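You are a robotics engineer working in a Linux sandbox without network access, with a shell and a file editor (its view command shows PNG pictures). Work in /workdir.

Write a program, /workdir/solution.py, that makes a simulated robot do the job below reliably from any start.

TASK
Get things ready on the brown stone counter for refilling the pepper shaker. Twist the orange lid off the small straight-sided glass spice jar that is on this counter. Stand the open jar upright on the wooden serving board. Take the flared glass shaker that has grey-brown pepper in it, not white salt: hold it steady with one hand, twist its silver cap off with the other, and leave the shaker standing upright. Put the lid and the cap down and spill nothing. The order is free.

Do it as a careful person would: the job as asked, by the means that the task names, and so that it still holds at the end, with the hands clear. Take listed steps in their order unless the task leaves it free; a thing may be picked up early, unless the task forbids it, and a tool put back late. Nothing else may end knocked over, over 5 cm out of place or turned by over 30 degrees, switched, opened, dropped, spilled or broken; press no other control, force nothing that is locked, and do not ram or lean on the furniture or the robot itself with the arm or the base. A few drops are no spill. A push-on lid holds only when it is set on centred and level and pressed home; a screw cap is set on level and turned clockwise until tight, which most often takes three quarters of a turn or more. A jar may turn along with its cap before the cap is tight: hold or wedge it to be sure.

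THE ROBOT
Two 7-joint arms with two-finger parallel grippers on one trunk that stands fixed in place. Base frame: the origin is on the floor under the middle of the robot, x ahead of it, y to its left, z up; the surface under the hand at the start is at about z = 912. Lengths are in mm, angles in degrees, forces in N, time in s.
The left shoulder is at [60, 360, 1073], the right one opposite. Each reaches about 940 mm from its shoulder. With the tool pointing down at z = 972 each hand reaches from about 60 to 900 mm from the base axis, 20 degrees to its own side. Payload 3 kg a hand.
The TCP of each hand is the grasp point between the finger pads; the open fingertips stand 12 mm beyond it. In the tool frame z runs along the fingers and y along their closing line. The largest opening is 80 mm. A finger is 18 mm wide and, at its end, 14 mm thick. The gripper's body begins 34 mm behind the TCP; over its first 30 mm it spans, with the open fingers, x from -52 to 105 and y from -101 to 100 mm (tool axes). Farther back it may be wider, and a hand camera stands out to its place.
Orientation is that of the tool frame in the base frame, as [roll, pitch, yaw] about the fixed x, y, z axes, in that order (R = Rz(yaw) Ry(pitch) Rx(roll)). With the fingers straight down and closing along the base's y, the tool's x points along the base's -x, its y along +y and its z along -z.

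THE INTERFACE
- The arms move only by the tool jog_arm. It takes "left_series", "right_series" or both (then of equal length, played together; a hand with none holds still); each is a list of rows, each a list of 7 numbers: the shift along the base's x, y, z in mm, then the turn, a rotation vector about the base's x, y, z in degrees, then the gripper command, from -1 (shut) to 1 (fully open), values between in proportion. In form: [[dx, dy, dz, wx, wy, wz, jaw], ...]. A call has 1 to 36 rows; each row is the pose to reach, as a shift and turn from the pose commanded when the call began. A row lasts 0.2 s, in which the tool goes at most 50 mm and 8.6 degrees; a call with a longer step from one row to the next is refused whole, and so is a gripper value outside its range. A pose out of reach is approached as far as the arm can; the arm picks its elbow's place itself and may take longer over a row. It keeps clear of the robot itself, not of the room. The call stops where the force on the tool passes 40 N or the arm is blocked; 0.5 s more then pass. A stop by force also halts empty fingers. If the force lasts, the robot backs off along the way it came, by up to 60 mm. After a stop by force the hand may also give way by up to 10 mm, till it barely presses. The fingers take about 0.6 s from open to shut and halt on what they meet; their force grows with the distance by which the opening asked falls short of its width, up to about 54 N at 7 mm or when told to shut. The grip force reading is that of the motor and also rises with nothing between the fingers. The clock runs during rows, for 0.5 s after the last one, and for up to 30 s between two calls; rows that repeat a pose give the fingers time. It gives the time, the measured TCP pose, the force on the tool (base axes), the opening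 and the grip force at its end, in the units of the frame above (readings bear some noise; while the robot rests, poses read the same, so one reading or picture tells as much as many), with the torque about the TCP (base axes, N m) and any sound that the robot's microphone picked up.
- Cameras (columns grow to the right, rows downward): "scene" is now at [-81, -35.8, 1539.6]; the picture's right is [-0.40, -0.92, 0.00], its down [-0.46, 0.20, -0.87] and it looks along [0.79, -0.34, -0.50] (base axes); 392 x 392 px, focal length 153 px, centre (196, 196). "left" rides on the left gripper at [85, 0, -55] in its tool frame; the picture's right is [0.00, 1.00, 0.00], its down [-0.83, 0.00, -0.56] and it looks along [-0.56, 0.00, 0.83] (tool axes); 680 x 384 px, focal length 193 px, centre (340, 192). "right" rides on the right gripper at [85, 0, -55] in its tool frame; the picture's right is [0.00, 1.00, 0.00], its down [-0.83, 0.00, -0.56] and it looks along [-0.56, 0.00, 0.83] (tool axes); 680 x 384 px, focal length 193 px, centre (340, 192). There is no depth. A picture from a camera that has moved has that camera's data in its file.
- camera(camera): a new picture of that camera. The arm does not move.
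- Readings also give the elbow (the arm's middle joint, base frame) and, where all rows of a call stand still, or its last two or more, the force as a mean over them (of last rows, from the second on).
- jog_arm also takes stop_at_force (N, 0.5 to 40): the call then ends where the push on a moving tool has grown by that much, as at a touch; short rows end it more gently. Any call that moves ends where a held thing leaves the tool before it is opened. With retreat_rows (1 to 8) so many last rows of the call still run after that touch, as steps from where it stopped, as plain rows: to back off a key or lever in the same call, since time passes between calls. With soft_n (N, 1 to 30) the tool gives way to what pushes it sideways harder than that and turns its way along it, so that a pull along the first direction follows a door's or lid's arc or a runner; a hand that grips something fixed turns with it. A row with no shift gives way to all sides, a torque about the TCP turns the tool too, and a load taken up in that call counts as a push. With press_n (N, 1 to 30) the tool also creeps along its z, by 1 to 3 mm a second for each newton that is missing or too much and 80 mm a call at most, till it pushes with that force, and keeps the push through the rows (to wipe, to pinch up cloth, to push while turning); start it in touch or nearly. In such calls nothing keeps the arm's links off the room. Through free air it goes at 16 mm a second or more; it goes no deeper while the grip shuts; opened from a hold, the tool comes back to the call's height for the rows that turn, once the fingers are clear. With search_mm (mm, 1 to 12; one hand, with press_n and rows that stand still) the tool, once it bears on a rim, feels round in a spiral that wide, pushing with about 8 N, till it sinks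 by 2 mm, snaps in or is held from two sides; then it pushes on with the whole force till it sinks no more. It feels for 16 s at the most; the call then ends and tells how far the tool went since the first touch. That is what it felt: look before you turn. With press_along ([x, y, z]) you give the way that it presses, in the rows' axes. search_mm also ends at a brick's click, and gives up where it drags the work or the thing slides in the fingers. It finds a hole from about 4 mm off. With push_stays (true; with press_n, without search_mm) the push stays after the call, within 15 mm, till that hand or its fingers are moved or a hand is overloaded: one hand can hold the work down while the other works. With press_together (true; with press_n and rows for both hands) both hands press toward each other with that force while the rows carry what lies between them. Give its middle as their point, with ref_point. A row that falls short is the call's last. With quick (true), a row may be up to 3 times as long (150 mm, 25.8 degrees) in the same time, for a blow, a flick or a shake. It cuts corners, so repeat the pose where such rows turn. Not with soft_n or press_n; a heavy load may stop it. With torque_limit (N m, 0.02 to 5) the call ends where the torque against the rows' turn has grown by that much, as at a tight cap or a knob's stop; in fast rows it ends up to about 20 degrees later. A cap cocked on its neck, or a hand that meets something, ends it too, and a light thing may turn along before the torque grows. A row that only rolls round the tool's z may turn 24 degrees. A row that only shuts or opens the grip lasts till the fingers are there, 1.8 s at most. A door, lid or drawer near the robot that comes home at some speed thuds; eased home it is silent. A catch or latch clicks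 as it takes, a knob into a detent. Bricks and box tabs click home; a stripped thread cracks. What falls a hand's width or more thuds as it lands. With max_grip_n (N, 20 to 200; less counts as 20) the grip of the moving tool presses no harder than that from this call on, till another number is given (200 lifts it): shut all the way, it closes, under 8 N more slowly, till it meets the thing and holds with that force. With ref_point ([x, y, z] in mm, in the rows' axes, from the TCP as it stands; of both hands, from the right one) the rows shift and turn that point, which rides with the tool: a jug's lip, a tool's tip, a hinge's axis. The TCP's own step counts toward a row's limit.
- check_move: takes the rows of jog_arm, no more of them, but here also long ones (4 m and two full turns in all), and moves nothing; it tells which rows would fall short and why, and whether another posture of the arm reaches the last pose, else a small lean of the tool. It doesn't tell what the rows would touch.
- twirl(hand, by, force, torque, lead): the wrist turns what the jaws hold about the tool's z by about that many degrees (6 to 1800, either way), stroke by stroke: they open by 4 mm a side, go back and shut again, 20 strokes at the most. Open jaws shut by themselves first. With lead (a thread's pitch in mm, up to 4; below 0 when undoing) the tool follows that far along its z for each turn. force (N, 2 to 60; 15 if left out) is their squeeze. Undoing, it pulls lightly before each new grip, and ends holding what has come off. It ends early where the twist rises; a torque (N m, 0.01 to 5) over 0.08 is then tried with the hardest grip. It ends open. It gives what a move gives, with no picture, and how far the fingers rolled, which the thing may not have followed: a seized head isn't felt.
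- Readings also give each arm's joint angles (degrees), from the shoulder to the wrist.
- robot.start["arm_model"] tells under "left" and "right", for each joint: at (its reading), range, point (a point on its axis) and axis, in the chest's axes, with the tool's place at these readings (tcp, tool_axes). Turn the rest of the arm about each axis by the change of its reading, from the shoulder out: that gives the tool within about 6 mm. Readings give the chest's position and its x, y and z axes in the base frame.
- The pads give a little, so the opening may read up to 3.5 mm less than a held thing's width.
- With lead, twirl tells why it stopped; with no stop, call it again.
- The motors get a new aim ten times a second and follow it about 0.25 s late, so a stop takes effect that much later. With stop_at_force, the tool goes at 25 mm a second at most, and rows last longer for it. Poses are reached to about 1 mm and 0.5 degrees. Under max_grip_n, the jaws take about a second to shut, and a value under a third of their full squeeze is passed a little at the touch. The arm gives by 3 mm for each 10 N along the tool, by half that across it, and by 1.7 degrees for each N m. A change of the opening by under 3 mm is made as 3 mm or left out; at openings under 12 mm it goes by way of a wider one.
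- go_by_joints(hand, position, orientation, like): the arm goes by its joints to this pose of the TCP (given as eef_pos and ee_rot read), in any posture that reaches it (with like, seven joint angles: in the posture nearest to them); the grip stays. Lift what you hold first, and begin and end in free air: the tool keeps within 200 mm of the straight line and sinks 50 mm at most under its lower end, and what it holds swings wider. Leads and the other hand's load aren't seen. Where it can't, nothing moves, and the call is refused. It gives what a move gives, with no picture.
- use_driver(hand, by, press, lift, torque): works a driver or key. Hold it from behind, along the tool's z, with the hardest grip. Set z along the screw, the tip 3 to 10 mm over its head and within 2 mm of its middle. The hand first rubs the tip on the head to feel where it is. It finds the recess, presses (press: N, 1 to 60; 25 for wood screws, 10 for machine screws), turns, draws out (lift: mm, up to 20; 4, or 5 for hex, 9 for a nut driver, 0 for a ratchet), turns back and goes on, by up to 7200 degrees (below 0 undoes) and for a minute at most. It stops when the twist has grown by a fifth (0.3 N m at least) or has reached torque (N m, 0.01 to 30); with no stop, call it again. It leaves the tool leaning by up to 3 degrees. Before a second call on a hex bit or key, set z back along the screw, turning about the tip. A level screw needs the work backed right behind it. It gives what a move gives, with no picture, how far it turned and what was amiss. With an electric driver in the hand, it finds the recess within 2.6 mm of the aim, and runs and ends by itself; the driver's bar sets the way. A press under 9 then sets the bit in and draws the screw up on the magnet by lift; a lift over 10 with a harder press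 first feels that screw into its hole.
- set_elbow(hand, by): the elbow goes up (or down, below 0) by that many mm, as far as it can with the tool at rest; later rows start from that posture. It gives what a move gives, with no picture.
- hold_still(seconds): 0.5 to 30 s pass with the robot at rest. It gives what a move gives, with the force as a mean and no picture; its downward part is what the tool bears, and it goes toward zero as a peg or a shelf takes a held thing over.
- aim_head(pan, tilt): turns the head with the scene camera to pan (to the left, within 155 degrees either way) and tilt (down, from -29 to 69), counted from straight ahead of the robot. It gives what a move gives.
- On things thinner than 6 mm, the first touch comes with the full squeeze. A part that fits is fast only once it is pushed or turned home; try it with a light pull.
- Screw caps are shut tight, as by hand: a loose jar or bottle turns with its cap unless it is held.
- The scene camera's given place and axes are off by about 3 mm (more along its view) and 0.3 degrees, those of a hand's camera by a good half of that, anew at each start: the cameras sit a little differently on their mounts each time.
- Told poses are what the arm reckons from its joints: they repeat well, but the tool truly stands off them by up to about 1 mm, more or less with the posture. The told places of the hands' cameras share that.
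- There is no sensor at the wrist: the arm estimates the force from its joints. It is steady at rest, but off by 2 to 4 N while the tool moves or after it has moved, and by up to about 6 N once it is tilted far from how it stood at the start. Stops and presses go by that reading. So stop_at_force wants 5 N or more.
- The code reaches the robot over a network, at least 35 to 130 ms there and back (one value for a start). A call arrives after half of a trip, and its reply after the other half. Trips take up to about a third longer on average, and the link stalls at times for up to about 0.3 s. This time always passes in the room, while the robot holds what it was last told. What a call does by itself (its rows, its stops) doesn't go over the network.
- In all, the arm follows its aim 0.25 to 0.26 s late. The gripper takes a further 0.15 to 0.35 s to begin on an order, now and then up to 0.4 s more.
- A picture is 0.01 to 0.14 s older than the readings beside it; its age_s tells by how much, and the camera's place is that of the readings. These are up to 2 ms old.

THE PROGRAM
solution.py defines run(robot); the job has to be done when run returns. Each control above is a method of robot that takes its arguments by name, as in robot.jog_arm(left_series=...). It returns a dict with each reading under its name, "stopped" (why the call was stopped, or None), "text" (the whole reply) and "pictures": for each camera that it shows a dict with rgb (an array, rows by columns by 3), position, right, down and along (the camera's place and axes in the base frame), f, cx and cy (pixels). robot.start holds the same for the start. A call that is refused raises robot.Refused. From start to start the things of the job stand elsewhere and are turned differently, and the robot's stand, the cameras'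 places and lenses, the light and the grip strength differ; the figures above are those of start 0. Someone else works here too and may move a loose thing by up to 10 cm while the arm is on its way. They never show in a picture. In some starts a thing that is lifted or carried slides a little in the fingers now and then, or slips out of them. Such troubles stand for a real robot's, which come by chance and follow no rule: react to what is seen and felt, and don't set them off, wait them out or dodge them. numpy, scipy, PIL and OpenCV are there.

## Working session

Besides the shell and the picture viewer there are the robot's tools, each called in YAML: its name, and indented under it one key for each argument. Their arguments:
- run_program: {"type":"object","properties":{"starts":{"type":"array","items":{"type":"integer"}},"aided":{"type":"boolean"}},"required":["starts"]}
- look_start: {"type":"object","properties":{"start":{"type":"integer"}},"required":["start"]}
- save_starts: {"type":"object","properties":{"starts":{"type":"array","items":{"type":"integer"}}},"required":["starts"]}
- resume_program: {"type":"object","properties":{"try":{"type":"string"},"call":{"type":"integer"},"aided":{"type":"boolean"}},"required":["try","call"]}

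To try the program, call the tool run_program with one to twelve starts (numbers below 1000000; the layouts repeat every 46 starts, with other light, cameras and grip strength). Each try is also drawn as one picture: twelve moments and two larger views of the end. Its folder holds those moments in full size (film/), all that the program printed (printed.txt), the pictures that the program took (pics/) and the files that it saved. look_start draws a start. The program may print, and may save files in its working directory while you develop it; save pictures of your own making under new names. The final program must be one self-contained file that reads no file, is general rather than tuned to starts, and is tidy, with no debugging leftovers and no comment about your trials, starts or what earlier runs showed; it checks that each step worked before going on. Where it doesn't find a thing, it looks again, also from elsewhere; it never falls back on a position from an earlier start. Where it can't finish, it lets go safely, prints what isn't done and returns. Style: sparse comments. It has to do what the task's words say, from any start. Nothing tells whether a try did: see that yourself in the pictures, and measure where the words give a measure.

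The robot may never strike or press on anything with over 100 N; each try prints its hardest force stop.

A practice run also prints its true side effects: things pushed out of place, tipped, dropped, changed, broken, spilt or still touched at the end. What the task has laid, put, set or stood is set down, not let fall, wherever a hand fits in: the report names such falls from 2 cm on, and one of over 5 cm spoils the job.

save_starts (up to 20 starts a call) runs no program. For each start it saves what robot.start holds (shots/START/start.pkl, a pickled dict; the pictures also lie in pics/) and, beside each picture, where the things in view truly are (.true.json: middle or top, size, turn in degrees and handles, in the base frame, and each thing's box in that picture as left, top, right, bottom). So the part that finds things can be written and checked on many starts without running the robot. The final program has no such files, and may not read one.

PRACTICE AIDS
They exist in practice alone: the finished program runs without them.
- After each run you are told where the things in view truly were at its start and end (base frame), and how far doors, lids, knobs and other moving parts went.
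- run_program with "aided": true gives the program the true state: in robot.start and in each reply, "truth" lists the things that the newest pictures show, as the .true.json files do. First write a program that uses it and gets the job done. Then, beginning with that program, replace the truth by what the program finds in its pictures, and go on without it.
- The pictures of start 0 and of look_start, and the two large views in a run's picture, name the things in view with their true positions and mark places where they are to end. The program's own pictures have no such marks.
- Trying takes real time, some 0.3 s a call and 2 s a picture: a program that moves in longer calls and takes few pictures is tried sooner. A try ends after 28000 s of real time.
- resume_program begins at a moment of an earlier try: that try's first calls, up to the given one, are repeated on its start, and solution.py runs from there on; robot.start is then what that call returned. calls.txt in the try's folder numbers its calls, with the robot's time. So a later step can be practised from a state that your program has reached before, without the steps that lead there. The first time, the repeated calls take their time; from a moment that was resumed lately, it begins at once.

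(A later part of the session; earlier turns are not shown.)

```bash
cd /workdir; mkdir -p dev; cat > dev/lay.py <<'E'
import pickle,json,glob
for i in range(50):
    s=pickle.load(open(f'shots/{i}/start.pkl','rb'))
    T={}
    for c in ['scene','left','right']:
        for t in json.load(open(f'shots/{i}/pics/000_{c}.true.json'))['things']:
            T.setdefault(t['name'],t)
    def f(n):
        if n not in T: return None
        t=T[n]; return [int(x) for x in t['centre']]
    print(i,'L',s['left_eef_pos'],'R',s['right_eef_pos'],s['head pan, tilt'],s['chest position'])
    print('   jar',f('spice jar'),T['spice jar']['size'],'pep',f('pepper shaker'),T['pepper shaker']['size'],'salt',f('salt shaker'),'board',f('wooden serving board'),T['wooden serving board']['size'],T['wooden serving board']['yaw'])
    print('   ',[(n,f(n)) for n in T if n not in('spice jar','pepper shaker','salt shaker','wooden serving board','lid','pepper shaker cap','salt shaker cap')])
E
python3 dev/lay.py
```

```text
0 L [484.0, 27.1, 1297.3] R [369.1, -389.2, 1228.6] [-23.3, 30.0] [0.1, -0.0, 1073.0]
   jar [490, -143, 962] [43.0, 43.0, 100.0] pep [551, -270, 961] [57.0, 55.0, 99.0] salt [669, -367, 981] board [691, -285, 922] [290.0, 162.0, 20.0] -88.0
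    [('stone counter spray trigger', [481, -578, 1123]), ('stone counter spray bottle', [440, -583, 1034]), ('kettle whistle cap', [700, 77, 1045]), ('kettle lid', [700, 200, 1062]), ('stovetop kettle', [700, 182, 1050]), ('blue sponge', [279, -697, 991]), ('right front knob', [877, 51, 1127]), ('tealight', [659, -241, 943])]
1 L [478.3, -80.7, 1228.1] R [310.3, -408.8, 1278.5] [-22.0, 45.5] [0.1, 0.1, 1073.2]
   jar [484, -335, 962] [43.0, 43.0, 100.0] pep [436, -209, 961] [57.0, 55.0, 99.0] salt None board [691, -232, 922] [290.0, 162.0, 20.0] -89.0
    [('kettle whistle cap', [700, 27, 1045]), ('stone counter spray trigger', [481, -628, 1123]), ('tealight', [659, -188, 943]), ('glass tealight holder', [659, -188, 945]), ('kettle lid', [700, 150, 1062]), ('stone counter spray bottle', [440, -633, 1034]), ('cream silicone spatula', [812, -207, 1075]), ('black serving spoon', [805, -258, 1098])]
2 L [481.6, -58.3, 1225.1] R [359.4, -535.8, 1223.3] [-10.5, 33.9] [0.2, -0.1, 1073.0]
   jar [466, -154, 962] [43.0, 43.0, 100.0] pep [458, -448, 961] [57.0, 55.0, 99.0] salt None board [691, -194, 922] [290.0, 162.0, 20.0] -89.0
    [('stone counter spray trigger', [481, -578, 1123]), ('stone counter spray bottle', [440, -583, 1034]), ('blue sponge', [279, -697, 991]), ('kettle whistle cap', [700, 77, 1045]), ('clear plastic tub', [255, -700, 962]), ('tealight', [659, -150, 943]), ('glass tealight holder', [659, -150, 945]), ('cream silicone spatula', [812, -169, 1075])]
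3 L [480.1, -71.2, 1288.9] R [433.8, -543.0, 1274.9] [-14.4, 34.7] [-0.0, -0.0, 1073.0]
   jar [573, -162, 962] [43.0, 43.0, 100.0] pep [650, -617, 961] [57.0, 55.0, 99.0] salt [625, -285, 981] board [654, -365, 922] [290.0, 162.0, 20.0] 126.0
    [('stone counter spray trigger', [581, -578, 1123]), ('stone counter spray bottle', [540, -584, 1034]), ('blue sponge', [379, -697, 991]), ('clear plastic tub', [355, -700, 962]), ('paper towel roll', [448, -910, 1082]), ('tealight', [675, -442, 944]), ('glass tealight holder', [675, -442, 945])]
4 L [485.0, -18.2, 1193.4] R [332.3, -395.7, 1226.1] [-18.7, 46.8] [-0.1, -0.0, 1073.1]
   jar [509, -175, 962] [43.0, 43.0, 100.0] pep [445, -299, 961] [57.0, 55.0, 99.0] salt None board [730, -220, 922] [290.0, 162.0, 20.0] -88.0
    [('stone counter spray trigger', [581, -578, 1123]), ('stone counter spray bottle', [540, -583, 1034]), ('kettle whistle cap', [800, 77, 1045]), ('tealight', [698, -176, 943]), ('glass tealight holder', [698, -176, 945]), ('blue sponge', [379, -697, 991]), ('kettle lid', [800, 200, 1062])]
5 L [560.0, -12.1, 1238.2] R [340.7, -391.2, 1261.0] [-27.7, 40.1] [-0.0, 0.1, 1073.0]
   jar [474, -225, 962] [43.0, 43.0, 100.0] pep [478, -320, 961] [57.0, 55.0, 99.0] salt None board [723, -288, 922] [290.0, 162.0, 20.0] -87.0
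    [('kettle whistle cap', [800, 77, 1045]), ('stone counter spray bottle', [540, -583, 1034]), ('kettle lid', [800, 200, 1062]), ('stovetop kettle', [800, 182, 1050]), ('tealight', [690, -245, 943]), ('glass tealight holder', [690, -245, 945]), ('blue sponge', [379, -697, 991])]
6 L [548.8, -41.3, 1249.4] R [323.3, -400.9, 1295.1] [-11.8, 43.2] [-0.0, 0.1, 1072.8]
   jar [441, -150, 962] [43.0, 43.0, 100.0] pep [455, -266, 961] [57.0, 55.0, 99.0] salt None board [678, -220, 922] [290.0, 162.0, 20.0] -88.0
    [('kettle whistle cap', [750, 77, 1045]), ('steel whisk', [836, -167, 1069]), ('cream silicone spatula', [799, -195, 1075]), ('black serving spoon', [792, -246, 1098]), ('tealight', [646, -176, 943]), ('glass tealight holder', [646, -176, 945]), ('dark brown spatula', [818, -174, 1074]), ('kettle lid', [750, 200, 1062])]
7 L [557.7, -21.2, 1250.2] R [438.0, -517.4, 1253.3] [-29.5, 38.6] [0.0, 0.2, 1073.0]
   jar [546, -184, 962] [43.0, 43.0, 100.0] pep [449, -478, 961] [57.0, 55.0, 99.0] salt None board [692, -220, 922] [290.0, 162.0, 20.0] -89.0
    [('stone counter spray trigger', [531, -578, 1123]), ('stone counter spray bottle', [490, -583, 1034]), ('kettle whistle cap', [750, 77, 1045]), ('blue sponge', [329, -697, 991]), ('steel whisk', [850, -167, 1069]), ('cream silicone spatula', [813, -195, 1075]), ('black serving spoon', [806, -246, 1098]), ('kettle lid', [750, 200, 1062]), ('tealight', [660, -176, 943]), ('glass tealight holder', [660, -176, 945]), ('dark brown spatula', [832, -174, 1074])]
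8 L [482.8, -47.4, 1207.3] R [358.0, -388.7, 1208.0] [-25.2, 32.2] [0.0, -0.0, 1073.1]
   jar [525, -197, 962] [43.0, 43.0, 100.0] pep [560, -488, 961] [57.0, 55.0, 99.0] salt None board [741, -271, 922] [290.0, 162.0, 20.0] -88.0
    [('stone counter spray bottle', [490, -583, 1034]), ('kettle whistle cap', [750, 77, 1045]), ('blue sponge', [329, -697, 991]), ('tealight', [709, -227, 943]), ('glass tealight holder', [709, -227, 945]), ('kettle lid', [750, 200, 1062]), ('clear plastic tub', [305, -700, 962]), ('stovetop kettle', [750, 182, 1050])]
9 L [481.7, -57.2, 1277.8] R [495.6, -479.8, 1195.4] [-15.8, 39.3] [-0.0, 0.1, 1072.9]
   jar [550, -188, 962] [43.0, 43.0, 100.0] pep [502, -372, 961] [57.0, 55.0, 99.0] salt [717, -302, 981] board [739, -220, 922] [290.0, 162.0, 20.0] -88.0
    [('stone counter spray bottle', [540, -583, 1034]), ('blue sponge', [379, -697, 991]), ('clear plastic tub', [355, -700, 962]), ('kettle whistle cap', [800, 77, 1045]), ('tealight', [707, -176, 943]), ('glass tealight holder', [707, -176, 945]), ('black serving spoon', [853, -246, 1098])]
10 L [484.9, -3.0, 1297.1] R [468.9, -513.1, 1285.6] [-13.0, 53.1] [0.1, 0.0, 1072.8]
   jar [464, -60, 962] [43.0, 43.0, 100.0] pep [493, -392, 961] [57.0, 55.0, 99.0] salt [677, -361, 981] board [685, -276, 922] [290.0, 162.0, 20.0] -79.0
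    [('stone counter spray bottle', [540, -584, 1034]), ('blue sponge', [379, -697, 991]), ('clear plastic tub', [355, -700, 962]), ('kettle whistle cap', [800, 77, 1045]), ('paper towel roll', [448, -910, 1082]), ('kettle lid', [800, 200, 1062])]
11 L [484.0, -33.2, 1226.2] R [377.3, -563.8, 1250.0] [-22.1, 36.0] [0.0, 0.1, 1072.9]
   jar [435, -195, 962] [43.0, 43.0, 100.0] pep [373, -551, 961] [57.0, 55.0, 99.0] salt [627, -129, 981] board [625, -214, 922] [290.0, 162.0, 20.0] 105.0
    [('stone counter spray bottle', [490, -583, 1034]), ('blue sponge', [329, -697, 991]), ('clear plastic tub', [305, -700, 962]), ('kettle whistle cap', [750, 77, 1045]), ('paper towel roll', [398, -910, 1082]), ('kettle lid', [750, 200, 1062]), ('tealight', [667, -249, 943])]
12 L [477.6, -88.6, 1225.1] R [347.7, -456.5, 1278.3] [-25.0, 39.4] [-0.0, 0.0, 1072.9]
   jar [354, -328, 962] [43.0, 43.0, 100.0] pep [389, -525, 961] [57.0, 55.0, 99.0] salt [503, -320, 981] board [563, -260, 922] [290.0, 162.0, 20.0] -118.0
    [('stone counter spray trigger', [481, -628, 1123]), ('kettle whistle cap', [700, 27, 1045]), ('tealight', [557, -206, 943]), ('glass tealight holder', [557, -206, 945]), ('stone counter spray bottle', [440, -633, 1034]), ('kettle lid', [700, 150, 1062]), ('stovetop kettle', [700, 132, 1050])]
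13 L [559.9, 7.1, 1250.3] R [353.0, -374.4, 1260.1] [-17.7, 38.7] [-0.2, -0.1, 1073.0]
   jar [560, -252, 962] [43.0, 43.0, 100.0] pep [422, -146, 961] [57.0, 55.0, 99.0] salt None board [691, -171, 922] [290.0, 162.0, 20.0] -88.0
    [('kettle whistle cap', [700, 77, 1045]), ('stone counter spray trigger', [481, -578, 1123]), ('kettle lid', [700, 200, 1062]), ('steel whisk', [849, -118, 1069]), ('cream silicone spatula', [812, -146, 1075]), ('stone counter spray bottle', [440, -583, 1034]), ('stovetop kettle', [700, 182, 1050]), ('black serving spoon', [805, -197, 1098]), ('right front knob', [877, 51, 1127]), ('tealight', [659, -127, 943]), ('glass tealight holder', [659, -127, 945])]
14 L [484.3, -27.6, 1218.5] R [454.7, -473.3, 1233.0] [-26.6, 41.6] [-0.0, -0.1, 1072.9]
   jar [396, -267, 962] [43.0, 43.0, 100.0] pep [409, -498, 961] [57.0, 55.0, 99.0] salt None board [599, -353, 922] [290.0, 162.0, 20.0] 74.0
    [('stone counter spray trigger', [481, -578, 1123]), ('stone counter spray bottle', [440, -583, 1034]), ('kettle whistle cap', [700, 77, 1045]), ('tealight', [551, -416, 944]), ('glass tealight holder', [551, -416, 945]), ('kettle lid', [700, 200, 1062]), ('stovetop kettle', [700, 182, 1050]), ('blue sponge', [279, -697, 991])]
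15 L [485.0, -2.7, 1287.1] R [313.1, -480.1, 1191.1] [-18.9, 31.9] [0.1, 0.0, 1072.8]
   jar [431, -204, 962] [43.0, 43.0, 100.0] pep [487, -416, 961] [57.0, 55.0, 99.0] salt None board [626, -172, 922] [290.0, 162.0, 20.0] -83.0
    [('stone counter spray trigger', [531, -578, 1123]), ('stone counter spray bottle', [490, -583, 1034]), ('blue sponge', [329, -697, 991]), ('clear plastic tub', [305, -700, 962]), ('kettle whistle cap', [750, 77, 1045]), ('tealight', [590, -131, 943]), ('glass tealight holder', [590, -131, 945])]
16 L [485.2, 19.8, 1290.0] R [423.9, -318.6, 1291.1] [-22.4, 40.3] [-0.2, 0.1, 1072.8]
   jar [405, -47, 962] [43.0, 43.0, 100.0] pep [393, -164, 961] [57.0, 55.0, 99.0] salt [666, -302, 981] board [688, -220, 922] [290.0, 162.0, 20.0] -88.0
    [('stone counter spray trigger', [531, -578, 1123]), ('kettle whistle cap', [750, 77, 1045]), ('stone counter spray bottle', [490, -583, 1034]), ('kettle lid', [750, 200, 1062]), ('black serving spoon', [802, -246, 1098]), ('steel whisk', [846, -167, 1069]), ('stovetop kettle', [750, 182, 1050]), ('cream silicone spatula', [809, -195, 1075]), ('tealight', [656, -176, 943])]
17 L [485.0, -13.6, 1279.1] R [377.0, -500.8, 1293.7] [-17.4, 44.4] [0.0, -0.0, 1073.1]
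   jar [463, -299, 962] [43.0, 43.0, 100.0] pep [644, -490, 961] [57.0, 55.0, 99.0] salt None board [724, -220, 922] [290.0, 162.0, 20.0] -88.0
    [('stone counter spray trigger', [581, -578, 1123]), ('stone counter spray bottle', [540, -583, 1034]), ('blue sponge', [379, -697, 991]), ('clear plastic tub', [355, -700, 962]), ('kettle whistle cap', [800, 77, 1045]), ('tealight', [692, -176, 943]), ('glass tealight holder', [692, -176, 945]), ('cream silicone spatula', [845, -195, 1075])]
18 L [529.4, -56.4, 1189.7] R [487.6, -497.5, 1242.8] [-13.1, 39.5] [0.0, -0.1, 1073.0]
   jar [576, -43, 962] [43.0, 43.0, 100.0] pep [448, -497, 961] [57.0, 55.0, 99.0] salt [721, -254, 981] board [692, -334, 922] [290.0, 162.0, 20.0] 87.0
    [('stone counter spray trigger', [581, -578, 1123]), ('stone counter spray bottle', [540, -583, 1034]), ('kettle whistle cap', [800, 77, 1045]), ('blue sponge', [379, -697, 991]), ('tealight', [660, -406, 944]), ('glass tealight holder', [660, -406, 945]), ('clear plastic tub', [355, -700, 962])]
19 L [484.8, -4.6, 1282.9] R [391.4, -533.6, 1200.4] [-20.1, 34.2] [-0.1, 0.2, 1072.9]
   jar [459, -84, 962] [43.0, 43.0, 100.0] pep [416, -473, 961] [57.0, 55.0, 99.0] salt None board [702, -220, 922] [290.0, 162.0, 20.0] -89.0
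    [('stone counter spray trigger', [531, -578, 1123]), ('stone counter spray bottle', [490, -583, 1034]), ('blue sponge', [329, -697, 991]), ('clear plastic tub', [305, -700, 962]), ('kettle whistle cap', [750, 77, 1045]), ('paper towel roll', [398, -910, 1082]), ('kettle lid', [750, 200, 1062]), ('tealight', [670, -176, 943])]
20 L [584.8, 2.9, 1197.0] R [418.1, -403.4, 1207.7] [-24.2, 38.2] [-0.1, -0.1, 1072.8]
   jar [572, -117, 962] [43.0, 43.0, 100.0] pep [550, -423, 961] [57.0, 55.0, 99.0] salt None board [741, -192, 922] [290.0, 162.0, 20.0] -89.0
    [('stone counter spray trigger', [531, -578, 1123]), ('kettle whistle cap', [750, 77, 1045]), ('stone counter spray bottle', [490, -583, 1034]), ('kettle lid', [750, 200, 1062]), ('stovetop kettle', [750, 182, 1050]), ('tealight', [709, -148, 943]), ('glass tealight holder', [709, -148, 945]), ('cream silicone spatula', [862, -167, 1075]), ('steel whisk', [899, -139, 1069])]
21 L [484.3, -30.6, 1297.1] R [432.0, -522.8, 1225.7] [-34.1, 39.6] [0.0, 0.0, 1072.9]
   jar [433, -256, 962] [43.0, 43.0, 100.0] pep [451, -356, 961] [57.0, 55.0, 99.0] salt [613, -435, 981] board [647, -357, 922] [290.0, 162.0, 20.0] -97.0
    [('stone counter spray trigger', [531, -578, 1123]), ('stone counter spray bottle', [490, -583, 1034]), ('blue sponge', [329, -697, 991]), ('clear plastic tub', [305, -700, 962]), ('kettle whistle cap', [750, 77, 1045]), ('tealight', [622, -309, 943]), ('glass tealight holder', [622, -309, 945])]
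22 L [481.7, 54.9, 1275.2] R [494.3, -332.9, 1231.7] [-5.3, 45.4] [-0.0, 0.2, 1073.1]
   jar [511, -53, 962] [43.0, 43.0, 100.0] pep [598, -255, 961] [57.0, 55.0, 99.0] salt [719, -334, 981] board [741, -252, 922] [290.0, 162.0, 20.0] -88.0
    [('stone counter spray trigger', [531, -578, 1123]), ('stone counter spray bottle', [490, -583, 1034]), ('kettle whistle cap', [750, 77, 1045]), ('black serving spoon', [855, -278, 1098]), ('kettle lid', [750, 200, 1062]), ('tealight', [709, -208, 943]), ('glass tealight holder', [709, -208, 945]), ('cream silicone spatula', [862, -227, 1075]), ('stovetop kettle', [750, 182, 1050])]
23 L [482.8, -45.9, 1187.2] R [377.7, -488.9, 1201.6] [-17.3, 45.7] [-0.0, -0.1, 1073.2]
   jar [403, -245, 962] [43.0, 43.0, 100.0] pep [386, -438, 961] [57.0, 55.0, 99.0] salt None board [642, -220, 922] [290.0, 162.0, 20.0] -89.0
    [('stone counter spray trigger', [481, -578, 1123]), ('stone counter spray bottle', [440, -583, 1034]), ('kettle whistle cap', [700, 77, 1045]), ('tealight', [610, -176, 943]), ('glass tealight holder', [610, -176, 945]), ('blue sponge', [279, -697, 991]), ('cream silicone spatula', [763, -195, 1075]), ('steel whisk', [800, -167, 1069])]
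24 L [484.4, -27.8, 1296.8] R [378.9, -414.5, 1204.7] [-23.6, 45.8] [-0.0, 0.1, 1073.0]
   jar [353, -87, 962] [43.0, 43.0, 100.0] pep [386, -308, 961] [57.0, 55.0, 99.0] salt None board [691, -169, 922] [290.0, 162.0, 20.0] -88.0
    [('stone counter spray trigger', [481, -578, 1123]), ('stone counter spray bottle', [440, -583, 1034]), ('kettle whistle cap', [700, 77, 1045]), ('blue sponge', [279, -697, 991]), ('black serving spoon', [805, -195, 1098]), ('cream silicone spatula', [812, -144, 1075]), ('kettle lid', [700, 200, 1062]), ('steel whisk', [849, -116, 1069]), ('clear plastic tub', [255, -700, 962])]
25 L [559.9, -36.1, 1200.2] R [451.6, -517.8, 1240.3] [-12.5, 47.1] [-0.1, 0.1, 1072.8]
   jar [377, -160, 962] [43.0, 43.0, 100.0] pep [539, -413, 961] [57.0, 55.0, 99.0] salt None board [691, -300, 922] [290.0, 162.0, 20.0] -88.0
    [('stone counter spray trigger', [481, -578, 1123]), ('kettle whistle cap', [700, 77, 1045]), ('stone counter spray bottle', [440, -583, 1034]), ('kettle lid', [700, 200, 1062]), ('stovetop kettle', [700, 182, 1050]), ('right front knob', [877, 51, 1127]), ('blue sponge', [279, -697, 991]), ('tealight', [659, -256, 943]), ('steel whisk', [849, -247, 1069]), ('glass tealight holder', [659, -256, 945])]
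26 L [580.5, 119.3, 1274.4] R [451.0, -296.4, 1198.1] [-10.5, 27.1] [0.0, -0.0, 1073.0]
   jar [660, -72, 962] [43.0, 43.0, 100.0] pep [622, -268, 961] [57.0, 55.0, 99.0] salt [769, -261, 981] board [791, -179, 922] [290.0, 162.0, 20.0] -88.0
    [('stone counter spray trigger', [581, -578, 1123]), ('kettle whistle cap', [800, 77, 1045]), ('kettle lid', [800, 200, 1062]), ('stone counter spray bottle', [540, -583, 1034]), ('stovetop kettle', [800, 182, 1050]), ('right rear knob', [977, 124, 1127]), ('right front knob', [977, 51, 1127]), ('warming zone knob', [977, 197, 1127]), ('tealight', [759, -135, 943])]
27 L [554.2, 79.9, 1267.3] R [425.0, -349.6, 1232.5] [-14.4, 39.8] [0.1, 0.1, 1073.1]
   jar [411, -65, 962] [43.0, 43.0, 100.0] pep [450, -200, 961] [57.0, 55.0, 99.0] salt [609, -302, 981] board [631, -220, 922] [290.0, 162.0, 20.0] -89.0
    [('stone counter spray trigger', [481, -578, 1123]), ('kettle whistle cap', [700, 77, 1045]), ('kettle lid', [700, 200, 1062]), ('stovetop kettle', [700, 182, 1050]), ('stone counter spray bottle', [440, -583, 1034]), ('black serving spoon', [745, -246, 1098]), ('steel whisk', [789, -167, 1069]), ('right front knob', [877, 51, 1127]), ('right rear knob', [877, 124, 1127])]
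28 L [476.6, -91.7, 1203.6] R [406.8, -523.0, 1282.2] [-18.1, 37.1] [0.0, -0.1, 1073.1]
   jar [493, -361, 962] [43.0, 43.0, 100.0] pep [437, -545, 961] [57.0, 55.0, 99.0] salt None board [692, -270, 922] [290.0, 162.0, 20.0] -89.0
    [('stone counter spray trigger', [531, -628, 1123]), ('stone counter spray bottle', [490, -633, 1034]), ('kettle whistle cap', [750, 27, 1045]), ('tealight', [660, -226, 943]), ('glass tealight holder', [660, -226, 945]), ('blue sponge', [329, -747, 991]), ('cream silicone spatula', [812, -245, 1075]), ('black serving spoon', [806, -296, 1098])]
29 L [533.6, -74.6, 1252.4] R [358.9, -447.5, 1189.6] [-26.3, 46.1] [-0.1, 0.1, 1073.1]
   jar [505, -174, 962] [43.0, 43.0, 100.0] pep [437, -338, 961] [57.0, 55.0, 99.0] salt None board [699, -220, 922] [290.0, 162.0, 20.0] -88.0
    [('stone counter spray trigger', [531, -578, 1123]), ('stone counter spray bottle', [490, -583, 1034]), ('blue sponge', [329, -697, 991]), ('kettle whistle cap', [750, 77, 1045]), ('cream silicone spatula', [820, -195, 1075]), ('black serving spoon', [813, -246, 1098]), ('steel whisk', [857, -167, 1069]), ('tealight', [667, -176, 943]), ('glass tealight holder', [667, -176, 945])]
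30 L [485.0, -12.9, 1293.4] R [458.0, -519.3, 1256.7] [-14.1, 40.4] [-0.0, -0.1, 1073.1]
   jar [434, -153, 962] [43.0, 43.0, 100.0] pep [501, -454, 961] [57.0, 55.0, 99.0] salt [633, -302, 981] board [655, -220, 922] [290.0, 162.0, 20.0] -88.0
    [('stone counter spray trigger', [481, -578, 1123]), ('stone counter spray bottle', [440, -583, 1034]), ('kettle whistle cap', [700, 77, 1045]), ('blue sponge', [279, -697, 991]), ('steel whisk', [813, -167, 1069]), ('kettle lid', [700, 200, 1062]), ('cream silicone spatula', [776, -195, 1075]), ('black serving spoon', [769, -246, 1098])]
31 L [558.7, -38.9, 1235.3] R [406.3, -421.4, 1202.6] [-12.6, 47.4] [-0.0, 0.0, 1073.1]
   jar [397, -152, 962] [43.0, 43.0, 100.0] pep [500, -316, 961] [57.0, 55.0, 99.0] salt [669, -395, 981] board [691, -313, 922] [290.0, 162.0, 20.0] -89.0
    [('stone counter spray trigger', [481, -578, 1123]), ('stone counter spray bottle', [440, -583, 1034]), ('kettle whistle cap', [700, 77, 1045]), ('kettle lid', [700, 200, 1062]), ('right front knob', [877, 51, 1127]), ('stovetop kettle', [700, 182, 1050]), ('steel whisk', [849, -260, 1069]), ('blue sponge', [279, -697, 991]), ('right rear knob', [877, 124, 1127])]
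32 L [404.9, -67.8, 1290.7] R [456.4, -476.1, 1272.8] [-17.8, 32.5] [-0.1, -0.1, 1073.2]
   jar [401, -250, 962] [43.0, 43.0, 100.0] pep [464, -467, 961] [57.0, 55.0, 99.0] salt [689, -302, 981] board [711, -220, 922] [290.0, 162.0, 20.0] -88.0
    [('stone counter spray trigger', [531, -578, 1123]), ('stone counter spray bottle', [490, -583, 1034]), ('blue sponge', [329, -697, 991]), ('clear plastic tub', [305, -700, 962]), ('kettle whistle cap', [750, 77, 1045]), ('black serving spoon', [825, -246, 1098])]
33 L [405.9, -61.0, 1296.9] R [331.8, -479.9, 1274.3] [-32.7, 37.9] [0.1, -0.0, 1073.1]
   jar [397, -230, 962] [43.0, 43.0, 100.0] pep [413, -323, 961] [57.0, 55.0, 99.0] salt None board [554, -355, 922] [290.0, 162.0, 20.0] 90.0
    [('stone counter spray trigger', [531, -578, 1123]), ('stone counter spray bottle', [490, -583, 1034]), ('blue sponge', [329, -697, 991]), ('tealight', [525, -429, 944]), ('glass tealight holder', [525, -429, 945]), ('clear plastic tub', [305, -700, 962])]
34 L [481.2, -62.7, 1195.2] R [307.9, -416.4, 1190.8] [-12.2, 29.9] [0.0, 0.2, 1072.9]
   jar [579, -396, 962] [43.0, 43.0, 100.0] pep [640, -550, 961] [57.0, 55.0, 99.0] salt [690, -209, 981] board [618, -164, 922] [290.0, 162.0, 20.0] -15.0
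    [('tealight', [554, -117, 944]), ('glass tealight holder', [554, -117, 945]), ('stone counter spray trigger', [531, -578, 1123]), ('stone counter spray bottle', [490, -583, 1034]), ('kettle whistle cap', [750, 77, 1045]), ('blue sponge', [329, -697, 991]), ('clear plastic tub', [305, -700, 962])]
35 L [517.2, -3.0, 1277.6] R [343.2, -442.9, 1282.9] [-22.4, 35.3] [-0.0, 0.0, 1073.0]
   jar [515, -57, 962] [43.0, 43.0, 100.0] pep [585, -552, 961] [57.0, 55.0, 99.0] salt [489, -194, 981] board [485, -279, 922] [290.0, 162.0, 20.0] 103.0
    [('stone counter spray trigger', [481, -578, 1123]), ('kettle whistle cap', [700, 77, 1045]), ('stone counter spray bottle', [440, -583, 1034]), ('kettle lid', [700, 200, 1062]), ('tealight', [475, -358, 944]), ('glass tealight holder', [475, -358, 945]), ('stovetop kettle', [700, 182, 1050]), ('blue sponge', [279, -697, 991]), ('right front knob', [877, 51, 1127])]
36 L [579.1, 14.9, 1200.4] R [412.8, -482.7, 1214.4] [-21.4, 37.5] [0.0, -0.1, 1072.9]
   jar [413, -45, 962] [43.0, 43.0, 100.0] pep [599, -496, 961] [57.0, 55.0, 99.0] salt [494, -231, 981] board [578, -222, 922] [290.0, 162.0, 20.0] -158.0
    [('stone counter spray trigger', [531, -578, 1123]), ('stone counter spray bottle', [490, -583, 1034]), ('kettle whistle cap', [750, 77, 1045]), ('kettle lid', [750, 200, 1062]), ('stovetop kettle', [750, 182, 1050]), ('blue sponge', [329, -697, 991]), ('tealight', [608, -176, 943]), ('glass tealight holder', [608, -176, 945]), ('cream silicone spatula', [862, -161, 1075])]
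37 L [483.9, 38.8, 1297.2] R [395.2, -382.8, 1222.4] [-22.7, 37.4] [0.0, -0.1, 1073.1]
   jar [429, -36, 962] [43.0, 43.0, 100.0] pep [541, -401, 961] [57.0, 55.0, 99.0] salt [719, -337, 981] board [741, -255, 922] [290.0, 162.0, 20.0] -88.0
    [('stone counter spray trigger', [531, -578, 1123]), ('stone counter spray bottle', [490, -583, 1034]), ('kettle whistle cap', [750, 77, 1045]), ('blue sponge', [329, -697, 991]), ('kettle lid', [750, 200, 1062]), ('stovetop kettle', [750, 182, 1050]), ('clear plastic tub', [305, -700, 962])]
38 L [481.6, -62.1, 1202.0] R [403.5, -536.5, 1192.1] [-18.0, 46.7] [-0.1, -0.1, 1073.0]
   jar [479, -363, 962] [43.0, 43.0, 100.0] pep [528, -465, 961] [57.0, 55.0, 99.0] salt [760, -220, 981] board [733, -300, 922] [290.0, 162.0, 20.0] 88.0
    [('stone counter spray trigger', [581, -628, 1123]), ('stone counter spray bottle', [540, -634, 1034]), ('blue sponge', [379, -747, 991]), ('clear plastic tub', [355, -750, 962]), ('kettle whistle cap', [800, 27, 1045]), ('kettle lid', [800, 150, 1062]), ('tealight', [702, -373, 944])]
39 L [575.7, 85.9, 1226.7] R [480.8, -465.2, 1211.3] [-15.2, 33.5] [-0.0, -0.2, 1073.0]
   jar [616, -65, 962] [43.0, 43.0, 100.0] pep [643, -416, 961] [57.0, 55.0, 99.0] salt [761, -119, 981] board [745, -202, 922] [290.0, 162.0, 20.0] 96.0
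    [('stone counter spray bottle', [590, -584, 1034]), ('blue sponge', [429, -697, 991]), ('kettle whistle cap', [850, 77, 1045]), ('kettle lid', [850, 200, 1062]), ('clear plastic tub', [405, -700, 962]), ('stovetop kettle', [850, 182, 1050]), ('tealight', [724, -279, 944])]
40 L [481.9, -53.2, 1286.9] R [331.6, -398.3, 1276.9] [-18.8, 44.4] [-0.1, 0.1, 1072.9]
   jar [508, -45, 962] [43.0, 43.0, 100.0] pep [528, -691, 961] [57.0, 55.0, 99.0] salt None board [715, -348, 922] [290.0, 162.0, 20.0] -75.0
    [('stone counter spray bottle', [540, -583, 1034]), ('blue sponge', [379, -697, 991]), ('kettle whistle cap', [800, 77, 1045]), ('clear plastic tub', [355, -700, 962])]
41 L [559.2, -20.4, 1230.8] R [315.1, -487.4, 1285.0] [-29.7, 28.9] [0.0, 0.1, 1073.2]
   jar [508, -296, 962] [43.0, 43.0, 100.0] pep [537, -510, 961] [57.0, 55.0, 99.0] salt None board [667, -276, 922] [290.0, 162.0, 20.0] -93.0
    [('kettle whistle cap', [750, 27, 1045]), ('kettle lid', [750, 150, 1062]), ('stovetop kettle', [750, 132, 1050]), ('stone counter spray bottle', [490, -633, 1034]), ('tealight', [639, -230, 943]), ('glass tealight holder', [639, -230, 945]), ('right front knob', [927, 1, 1127]), ('blue sponge', [329, -747, 991]), ('right rear knob', [927, 74, 1127])]
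42 L [476.7, -89.3, 1188.7] R [472.5, -512.5, 1270.6] [-32.6, 31.4] [0.1, -0.1, 1073.1]
   jar [474, -231, 962] [43.0, 43.0, 100.0] pep [509, -525, 961] [57.0, 55.0, 99.0] salt None board [791, -238, 922] [290.0, 162.0, 20.0] -89.0
    [('stone counter spray trigger', [581, -628, 1123]), ('stone counter spray bottle', [540, -634, 1034]), ('kettle whistle cap', [800, 27, 1045]), ('blue sponge', [379, -747, 991]), ('tealight', [759, -194, 943]), ('glass tealight holder', [759, -194, 945]), ('clear plastic tub', [355, -750, 962])]
43 L [483.2, -43.4, 1204.2] R [394.9, -411.2, 1262.1] [-17.1, 47.1] [0.0, -0.2, 1072.8]
   jar [522, -40, 962] [43.0, 43.0, 100.0] pep [430, -375, 961] [57.0, 55.0, 99.0] salt None board [691, -267, 922] [290.0, 162.0, 20.0] -88.0
    [('stone counter spray trigger', [481, -578, 1123]), ('kettle whistle cap', [700, 77, 1045]), ('stone counter spray bottle', [440, -583, 1034]), ('kettle lid', [700, 200, 1062]), ('tealight', [659, -223, 943]), ('glass tealight holder', [659, -223, 945]), ('stovetop kettle', [700, 182, 1050]), ('cream silicone spatula', [812, -242, 1075])]
44 L [483.1, -46.8, 1246.5] R [367.5, -383.2, 1234.6] [-24.8, 51.7] [-0.2, 0.2, 1073.0]
   jar [455, -91, 962] [43.0, 43.0, 100.0] pep [531, -538, 961] [57.0, 55.0, 99.0] salt [719, -421, 981] board [741, -339, 922] [290.0, 162.0, 20.0] -88.0
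    [('stone counter spray trigger', [531, -628, 1123]), ('kettle whistle cap', [750, 27, 1045]), ('stone counter spray bottle', [490, -633, 1034]), ('kettle lid', [750, 150, 1062]), ('stovetop kettle', [750, 132, 1050]), ('blue sponge', [329, -747, 991])]
45 L [558.8, 33.4, 1253.9] R [444.8, -521.5, 1263.6] [-26.6, 45.1] [0.0, -0.1, 1073.0]
   jar [486, -124, 962] [43.0, 43.0, 100.0] pep [620, -372, 961] [57.0, 55.0, 99.0] salt None board [791, -306, 922] [290.0, 162.0, 20.0] -88.0
    [('stone counter spray trigger', [581, -628, 1123]), ('stone counter spray bottle', [540, -633, 1034]), ('kettle whistle cap', [800, 27, 1045]), ('kettle lid', [800, 150, 1062]), ('blue sponge', [379, -747, 991]), ('stovetop kettle', [800, 132, 1050]), ('clear plastic tub', [355, -750, 962]), ('right front knob', [977, 1, 1127])]
46 L [534.7, -26.5, 1228.7] R [420.5, -471.4, 1276.6] [-4.8, 43.2] [-0.1, 0.2, 1073.2]
   jar [490, -143, 962] [43.0, 43.0, 100.0] pep [551, -270, 961] [57.0, 55.0, 99.0] salt None board [691, -285, 922] [290.0, 162.0, 20.0] -89.0
    [('stone counter spray trigger', [481, -578, 1123]), ('kettle whistle cap', [700, 77, 1045]), ('stone counter spray bottle', [440, -583, 1034]), ('kettle lid', [700, 200, 1062]), ('stovetop kettle', [700, 182, 1050]), ('right front knob', [877, 51, 1127]), ('steel whisk', [849, -232, 1069]), ('tealight', [659, -241, 943]), ('glass tealight holder', [659, -241, 945]), ('cream silicone spatula', [811, -260, 1075])]
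47 L [480.3, -69.3, 1257.3] R [391.3, -569.3, 1271.7] [-27.0, 39.8] [0.1, -0.2, 1073.0]
   jar [484, -335, 962] [43.0, 43.0, 100.0] pep [436, -209, 961] [57.0, 55.0, 99.0] salt None board [691, -232, 922] [290.0, 162.0, 20.0] -89.0
    [('stone counter spray trigger', [481, -628, 1123]), ('stone counter spray bottle', [440, -633, 1034]), ('kettle whistle cap', [700, 27, 1045]), ('blue sponge', [279, -747, 991]), ('kettle lid', [700, 150, 1062]), ('tealight', [659, -188, 943]), ('glass tealight holder', [659, -188, 945]), ('cream silicone spatula', [812, -207, 1075]), ('black serving spoon', [805, -258, 1098])]
48 L [481.7, -55.3, 1297.3] R [386.3, -397.8, 1224.9] [-16.4, 42.7] [-0.1, -0.1, 1073.2]
   jar [466, -154, 962] [43.0, 43.0, 100.0] pep [458, -448, 961] [57.0, 55.0, 99.0] salt [669, -276, 981] board [691, -194, 922] [290.0, 162.0, 20.0] -88.0
    [('stone counter spray trigger', [481, -578, 1123]), ('stone counter spray bottle', [440, -583, 1034]), ('kettle whistle cap', [700, 77, 1045]), ('black serving spoon', [805, -220, 1098]), ('blue sponge', [279, -697, 991]), ('cream silicone spatula', [812, -169, 1075]), ('steel whisk', [849, -141, 1069]), ('tealight', [659, -150, 943]), ('glass tealight holder', [659, -150, 945])]
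49 L [481.5, -58.4, 1252.6] R [353.5, -482.1, 1189.8] [-19.9, 44.0] [-0.3, -0.0, 1072.9]
   jar [573, -162, 962] [43.0, 43.0, 100.0] pep [650, -617, 961] [57.0, 55.0, 99.0] salt [625, -285, 981] board [654, -365, 922] [290.0, 162.0, 20.0] 126.0
    [('stone counter spray trigger', [581, -578, 1123]), ('stone counter spray bottle', [540, -584, 1034]), ('blue sponge', [379, -697, 991]), ('clear plastic tub', [355, -700, 962]), ('kettle whistle cap', [800, 77, 1045]), ('tealight', [675, -442, 944]), ('glass tealight holder', [675, -442, 945])]
```

```bash
cd /workdir; cat > dev/mont.py <<'E'
import sys
from PIL import Image, ImageDraw
cam=sys.argv[1]; out=sys.argv[2]; ids=[int(a) for a in sys.argv[3:]]
ims=[Image.open(f'shots/{i}/pics/000_{cam}.png').convert('RGB') for i in ids]
w,h=ims[0].size
nc=3 if cam!='scene' else 4
nr=(len(ims)+nc-1)//nc
M=Image.new('RGB',(w*nc,h*nr))
for k,im in enumerate(ims):
    ImageDraw.Draw(im).text((4,4),str(ids[k]),fill=(255,255,0))
    M.paste(im,((k%nc)*w,(k//nc)*h))
M.save(out)
E
python3 dev/mont.py right dev/m1.png 0 1 2 3 4 5 6 7 8; python3 dev/mont.py left dev/m2.png 0 1 2 3 4 5 6 7 8; python3 dev/mont.py scene dev/m3.png 0 1 2 3 4 5 6 7 8 9 10 11
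```

```text
(no output)
```

View /workdir/dev/m1.png

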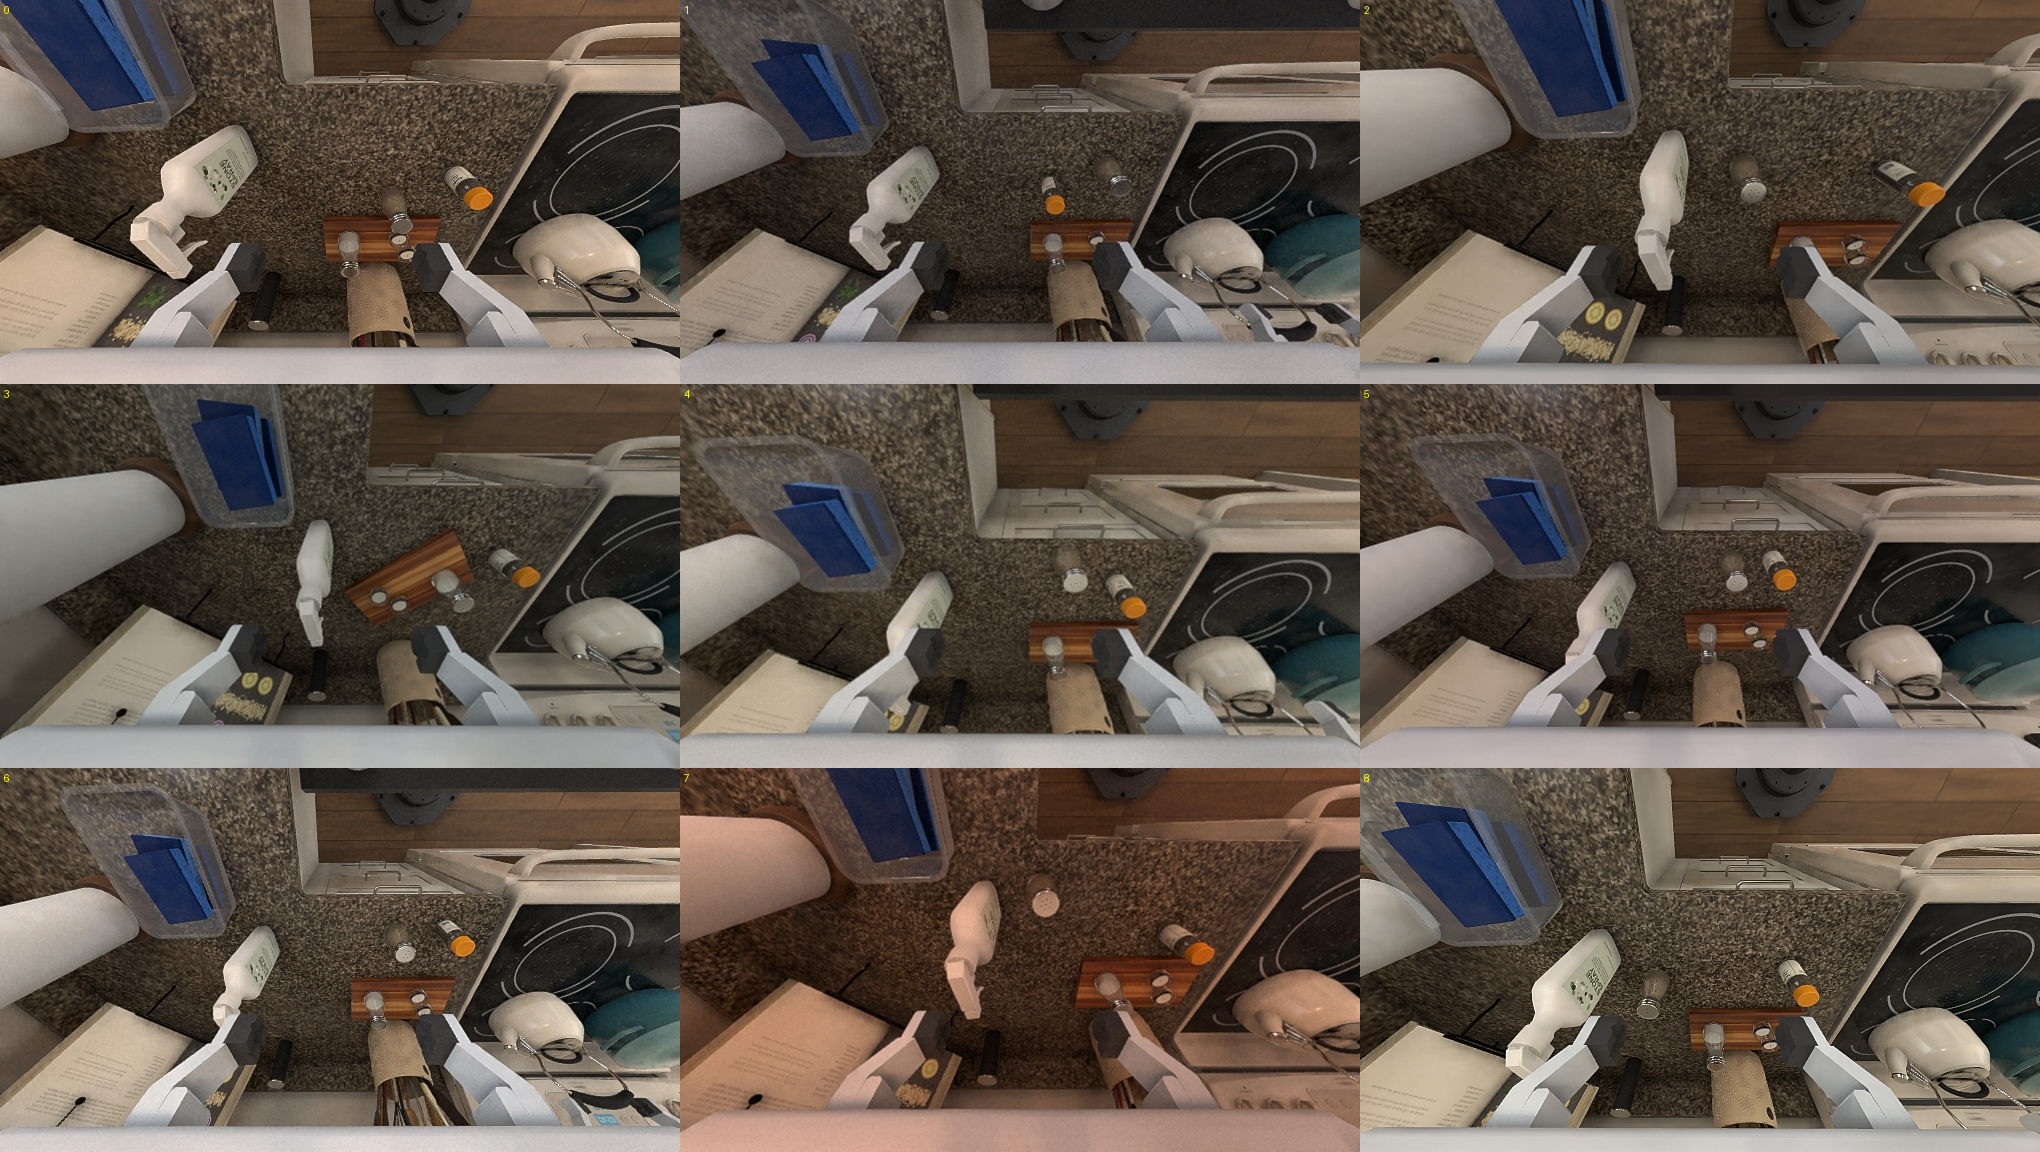

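View /workdir/dev/m3.png

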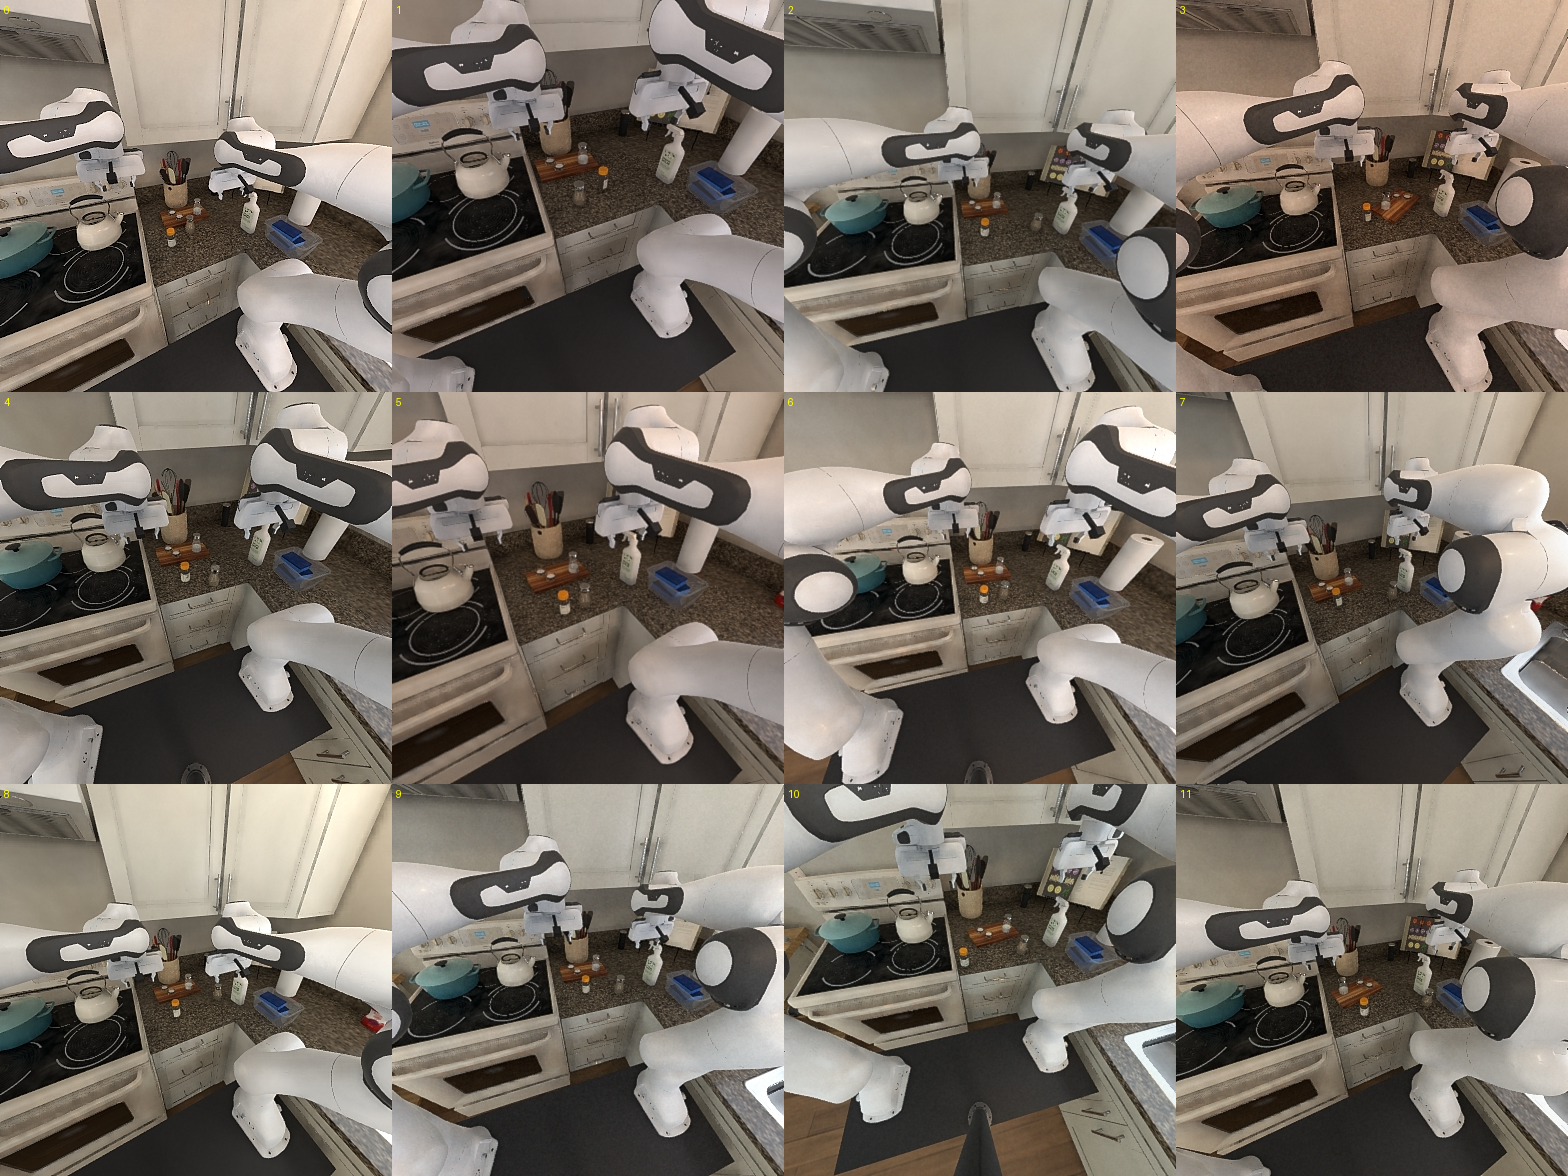

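```bash
cd /workdir; cat > dev/common.py <<'E'
import pickle,json,numpy as np,cv2
def load(i):
    s=pickle.load(open(f'/workdir/shots/{i}/start.pkl','rb'))
    T={}
    for c in ['scene','left','right']:
        for t in json.load(open(f'/workdir/shots/{i}/pics/000_{c}.true.json'))['things']:
            T.setdefault(t['name'],t)
    return s,T
def proj(p,X):
    d=np.asarray(X,float)-np.asarray(p['position'])
    z=d@np.asarray(p['along'])
    return np.stack([p['cx']+p['f']*(d@np.asarray(p['right']))/z,p['cy']+p['f']*(d@np.asarray(p['down']))/z],-1),z
def ortho(p,z=912,x0=100,x1=1000,y0=-900,y1=300,res=1.0):
    xs=np.arange(x1,x0,-res); ys=np.arange(y1,y0,-res)
    X,Y=np.meshgrid(xs,ys,indexing='ij')
    uv,d=proj(p,np.stack([X,Y,np.full_like(X,z)],-1))
    uv[d<=0]=-10
    return cv2.remap(p['rgb'],(uv[...,0]-.5).astype('f4'),(uv[...,1]-.5).astype('f4'),cv2.INTER_CUBIC)
E
cat > dev/o1.py <<'E'
from common import *
from PIL import Image,ImageDraw
s,T=load(0)
o=ortho(s['pictures']['right'])
im=Image.fromarray(o); d=ImageDraw.Draw(im)
def P(x,y): return (300-y,1000-x)
for x in range(100,1001,100): d.line([P(x,300),P(x,-900)],fill=(90,90,90)); d.text(P(x,300),str(x),fill='yellow')
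for y in range(-900,301,100): d.line([P(100,y),P(1000,y)],fill=(90,90,90)); d.text(P(1000,y),str(y),fill='yellow')
for i in range(46):
    s,T=load(i)
    b=np.array(T['stone counter spray bottle']['centre'][:2])-[440,-583]
    for n,c in(('spice jar','orange'),('pepper shaker','cyan'),('wooden serving board','red')):
        x,y=np.array(T[n]['centre'][:2])-b
        u,v=P(x,y); d.ellipse([u-5,v-5,u+5,v+5],fill=c); d.text((u+6,v-5),str(i),fill=c)
im.save('/workdir/dev/o1.png')
E
cd dev; python3 o1.py
```

```text
Traceback (most recent call last):
  File "/workdir/dev/o1.py", line 11, in <module>
    b=np.array(T['stone counter spray bottle']['centre'][:2])-[440,-583]
               ~^^^^^^^^^^^^^^^^^^^^^^^^^^^^^^
KeyError: 'stone counter spray bottle'
```

View /workdir/dev/o1.png

```text
The path /workdir/dev/o1.png does not exist. Please provide a valid path.
```

```bash
cd /workdir/dev; cat >> common.py <<'E'
def room(T):
    if 'stone counter spray bottle' in T: return np.round((np.array(T['stone counter spray bottle']['centre'][:2])-[440,-583])/50)*50
    return np.round((np.array(T['stone counter spray trigger']['centre'][:2])-[481,-578])/50)*50
E
sed -i "s/    b=np.array(T\['stone.*/    b=room(T)/" o1.py; python3 o1.py; python3 -c "
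from common import *
import collections
print(collections.Counter(tuple(room(load(i)[1])) for i in range(46)))
print([ (i,load(i)[0]['pictures']['right']['f'],load(i)[0]['pictures']['left']['f'],load(i)[0]['pictures']['scene']['f']) for i in range(20)])
"
```

```text
Traceback (most recent call last):
  File "/workdir/dev/o1.py", line 11, in <module>
    b=room(T)
  File "/workdir/dev/common.py", line 21, in room
    return np.round((np.array(T['stone counter spray trigger']['centre'][:2])-[481,-578])/50)*50
                              ~^^^^^^^^^^^^^^^^^^^^^^^^^^^^^^^
KeyError: 'stone counter spray trigger'
Traceback (most recent call last):
  File "<string>", line 4, in <module>
    print(collections.Counter(tuple(room(load(i)[1])) for i in range(46)))
          ~~~~~~~~~~~~~~~~~~~^^^^^^^^^^^^^^^^^^^^^^^^^^^^^^^^^^^^^^^^^^^^
  File "<string>", line 4, in <genexpr>
    print(collections.Counter(tuple(room(load(i)[1])) for i in range(46)))
                                    ~~~~^^^^^^^^^^^^
  File "/workdir/dev/common.py", line 21, in room
    return np.round((np.array(T['stone counter spray trigger']['centre'][:2])-[481,-578])/50)*50
                              ~^^^^^^^^^^^^^^^^^^^^^^^^^^^^^^^
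KeyError: 'stone counter spray trigger'
```

View /workdir/dev/o1.png

```text
The path /workdir/dev/o1.png does not exist. Please provide a valid path.
```

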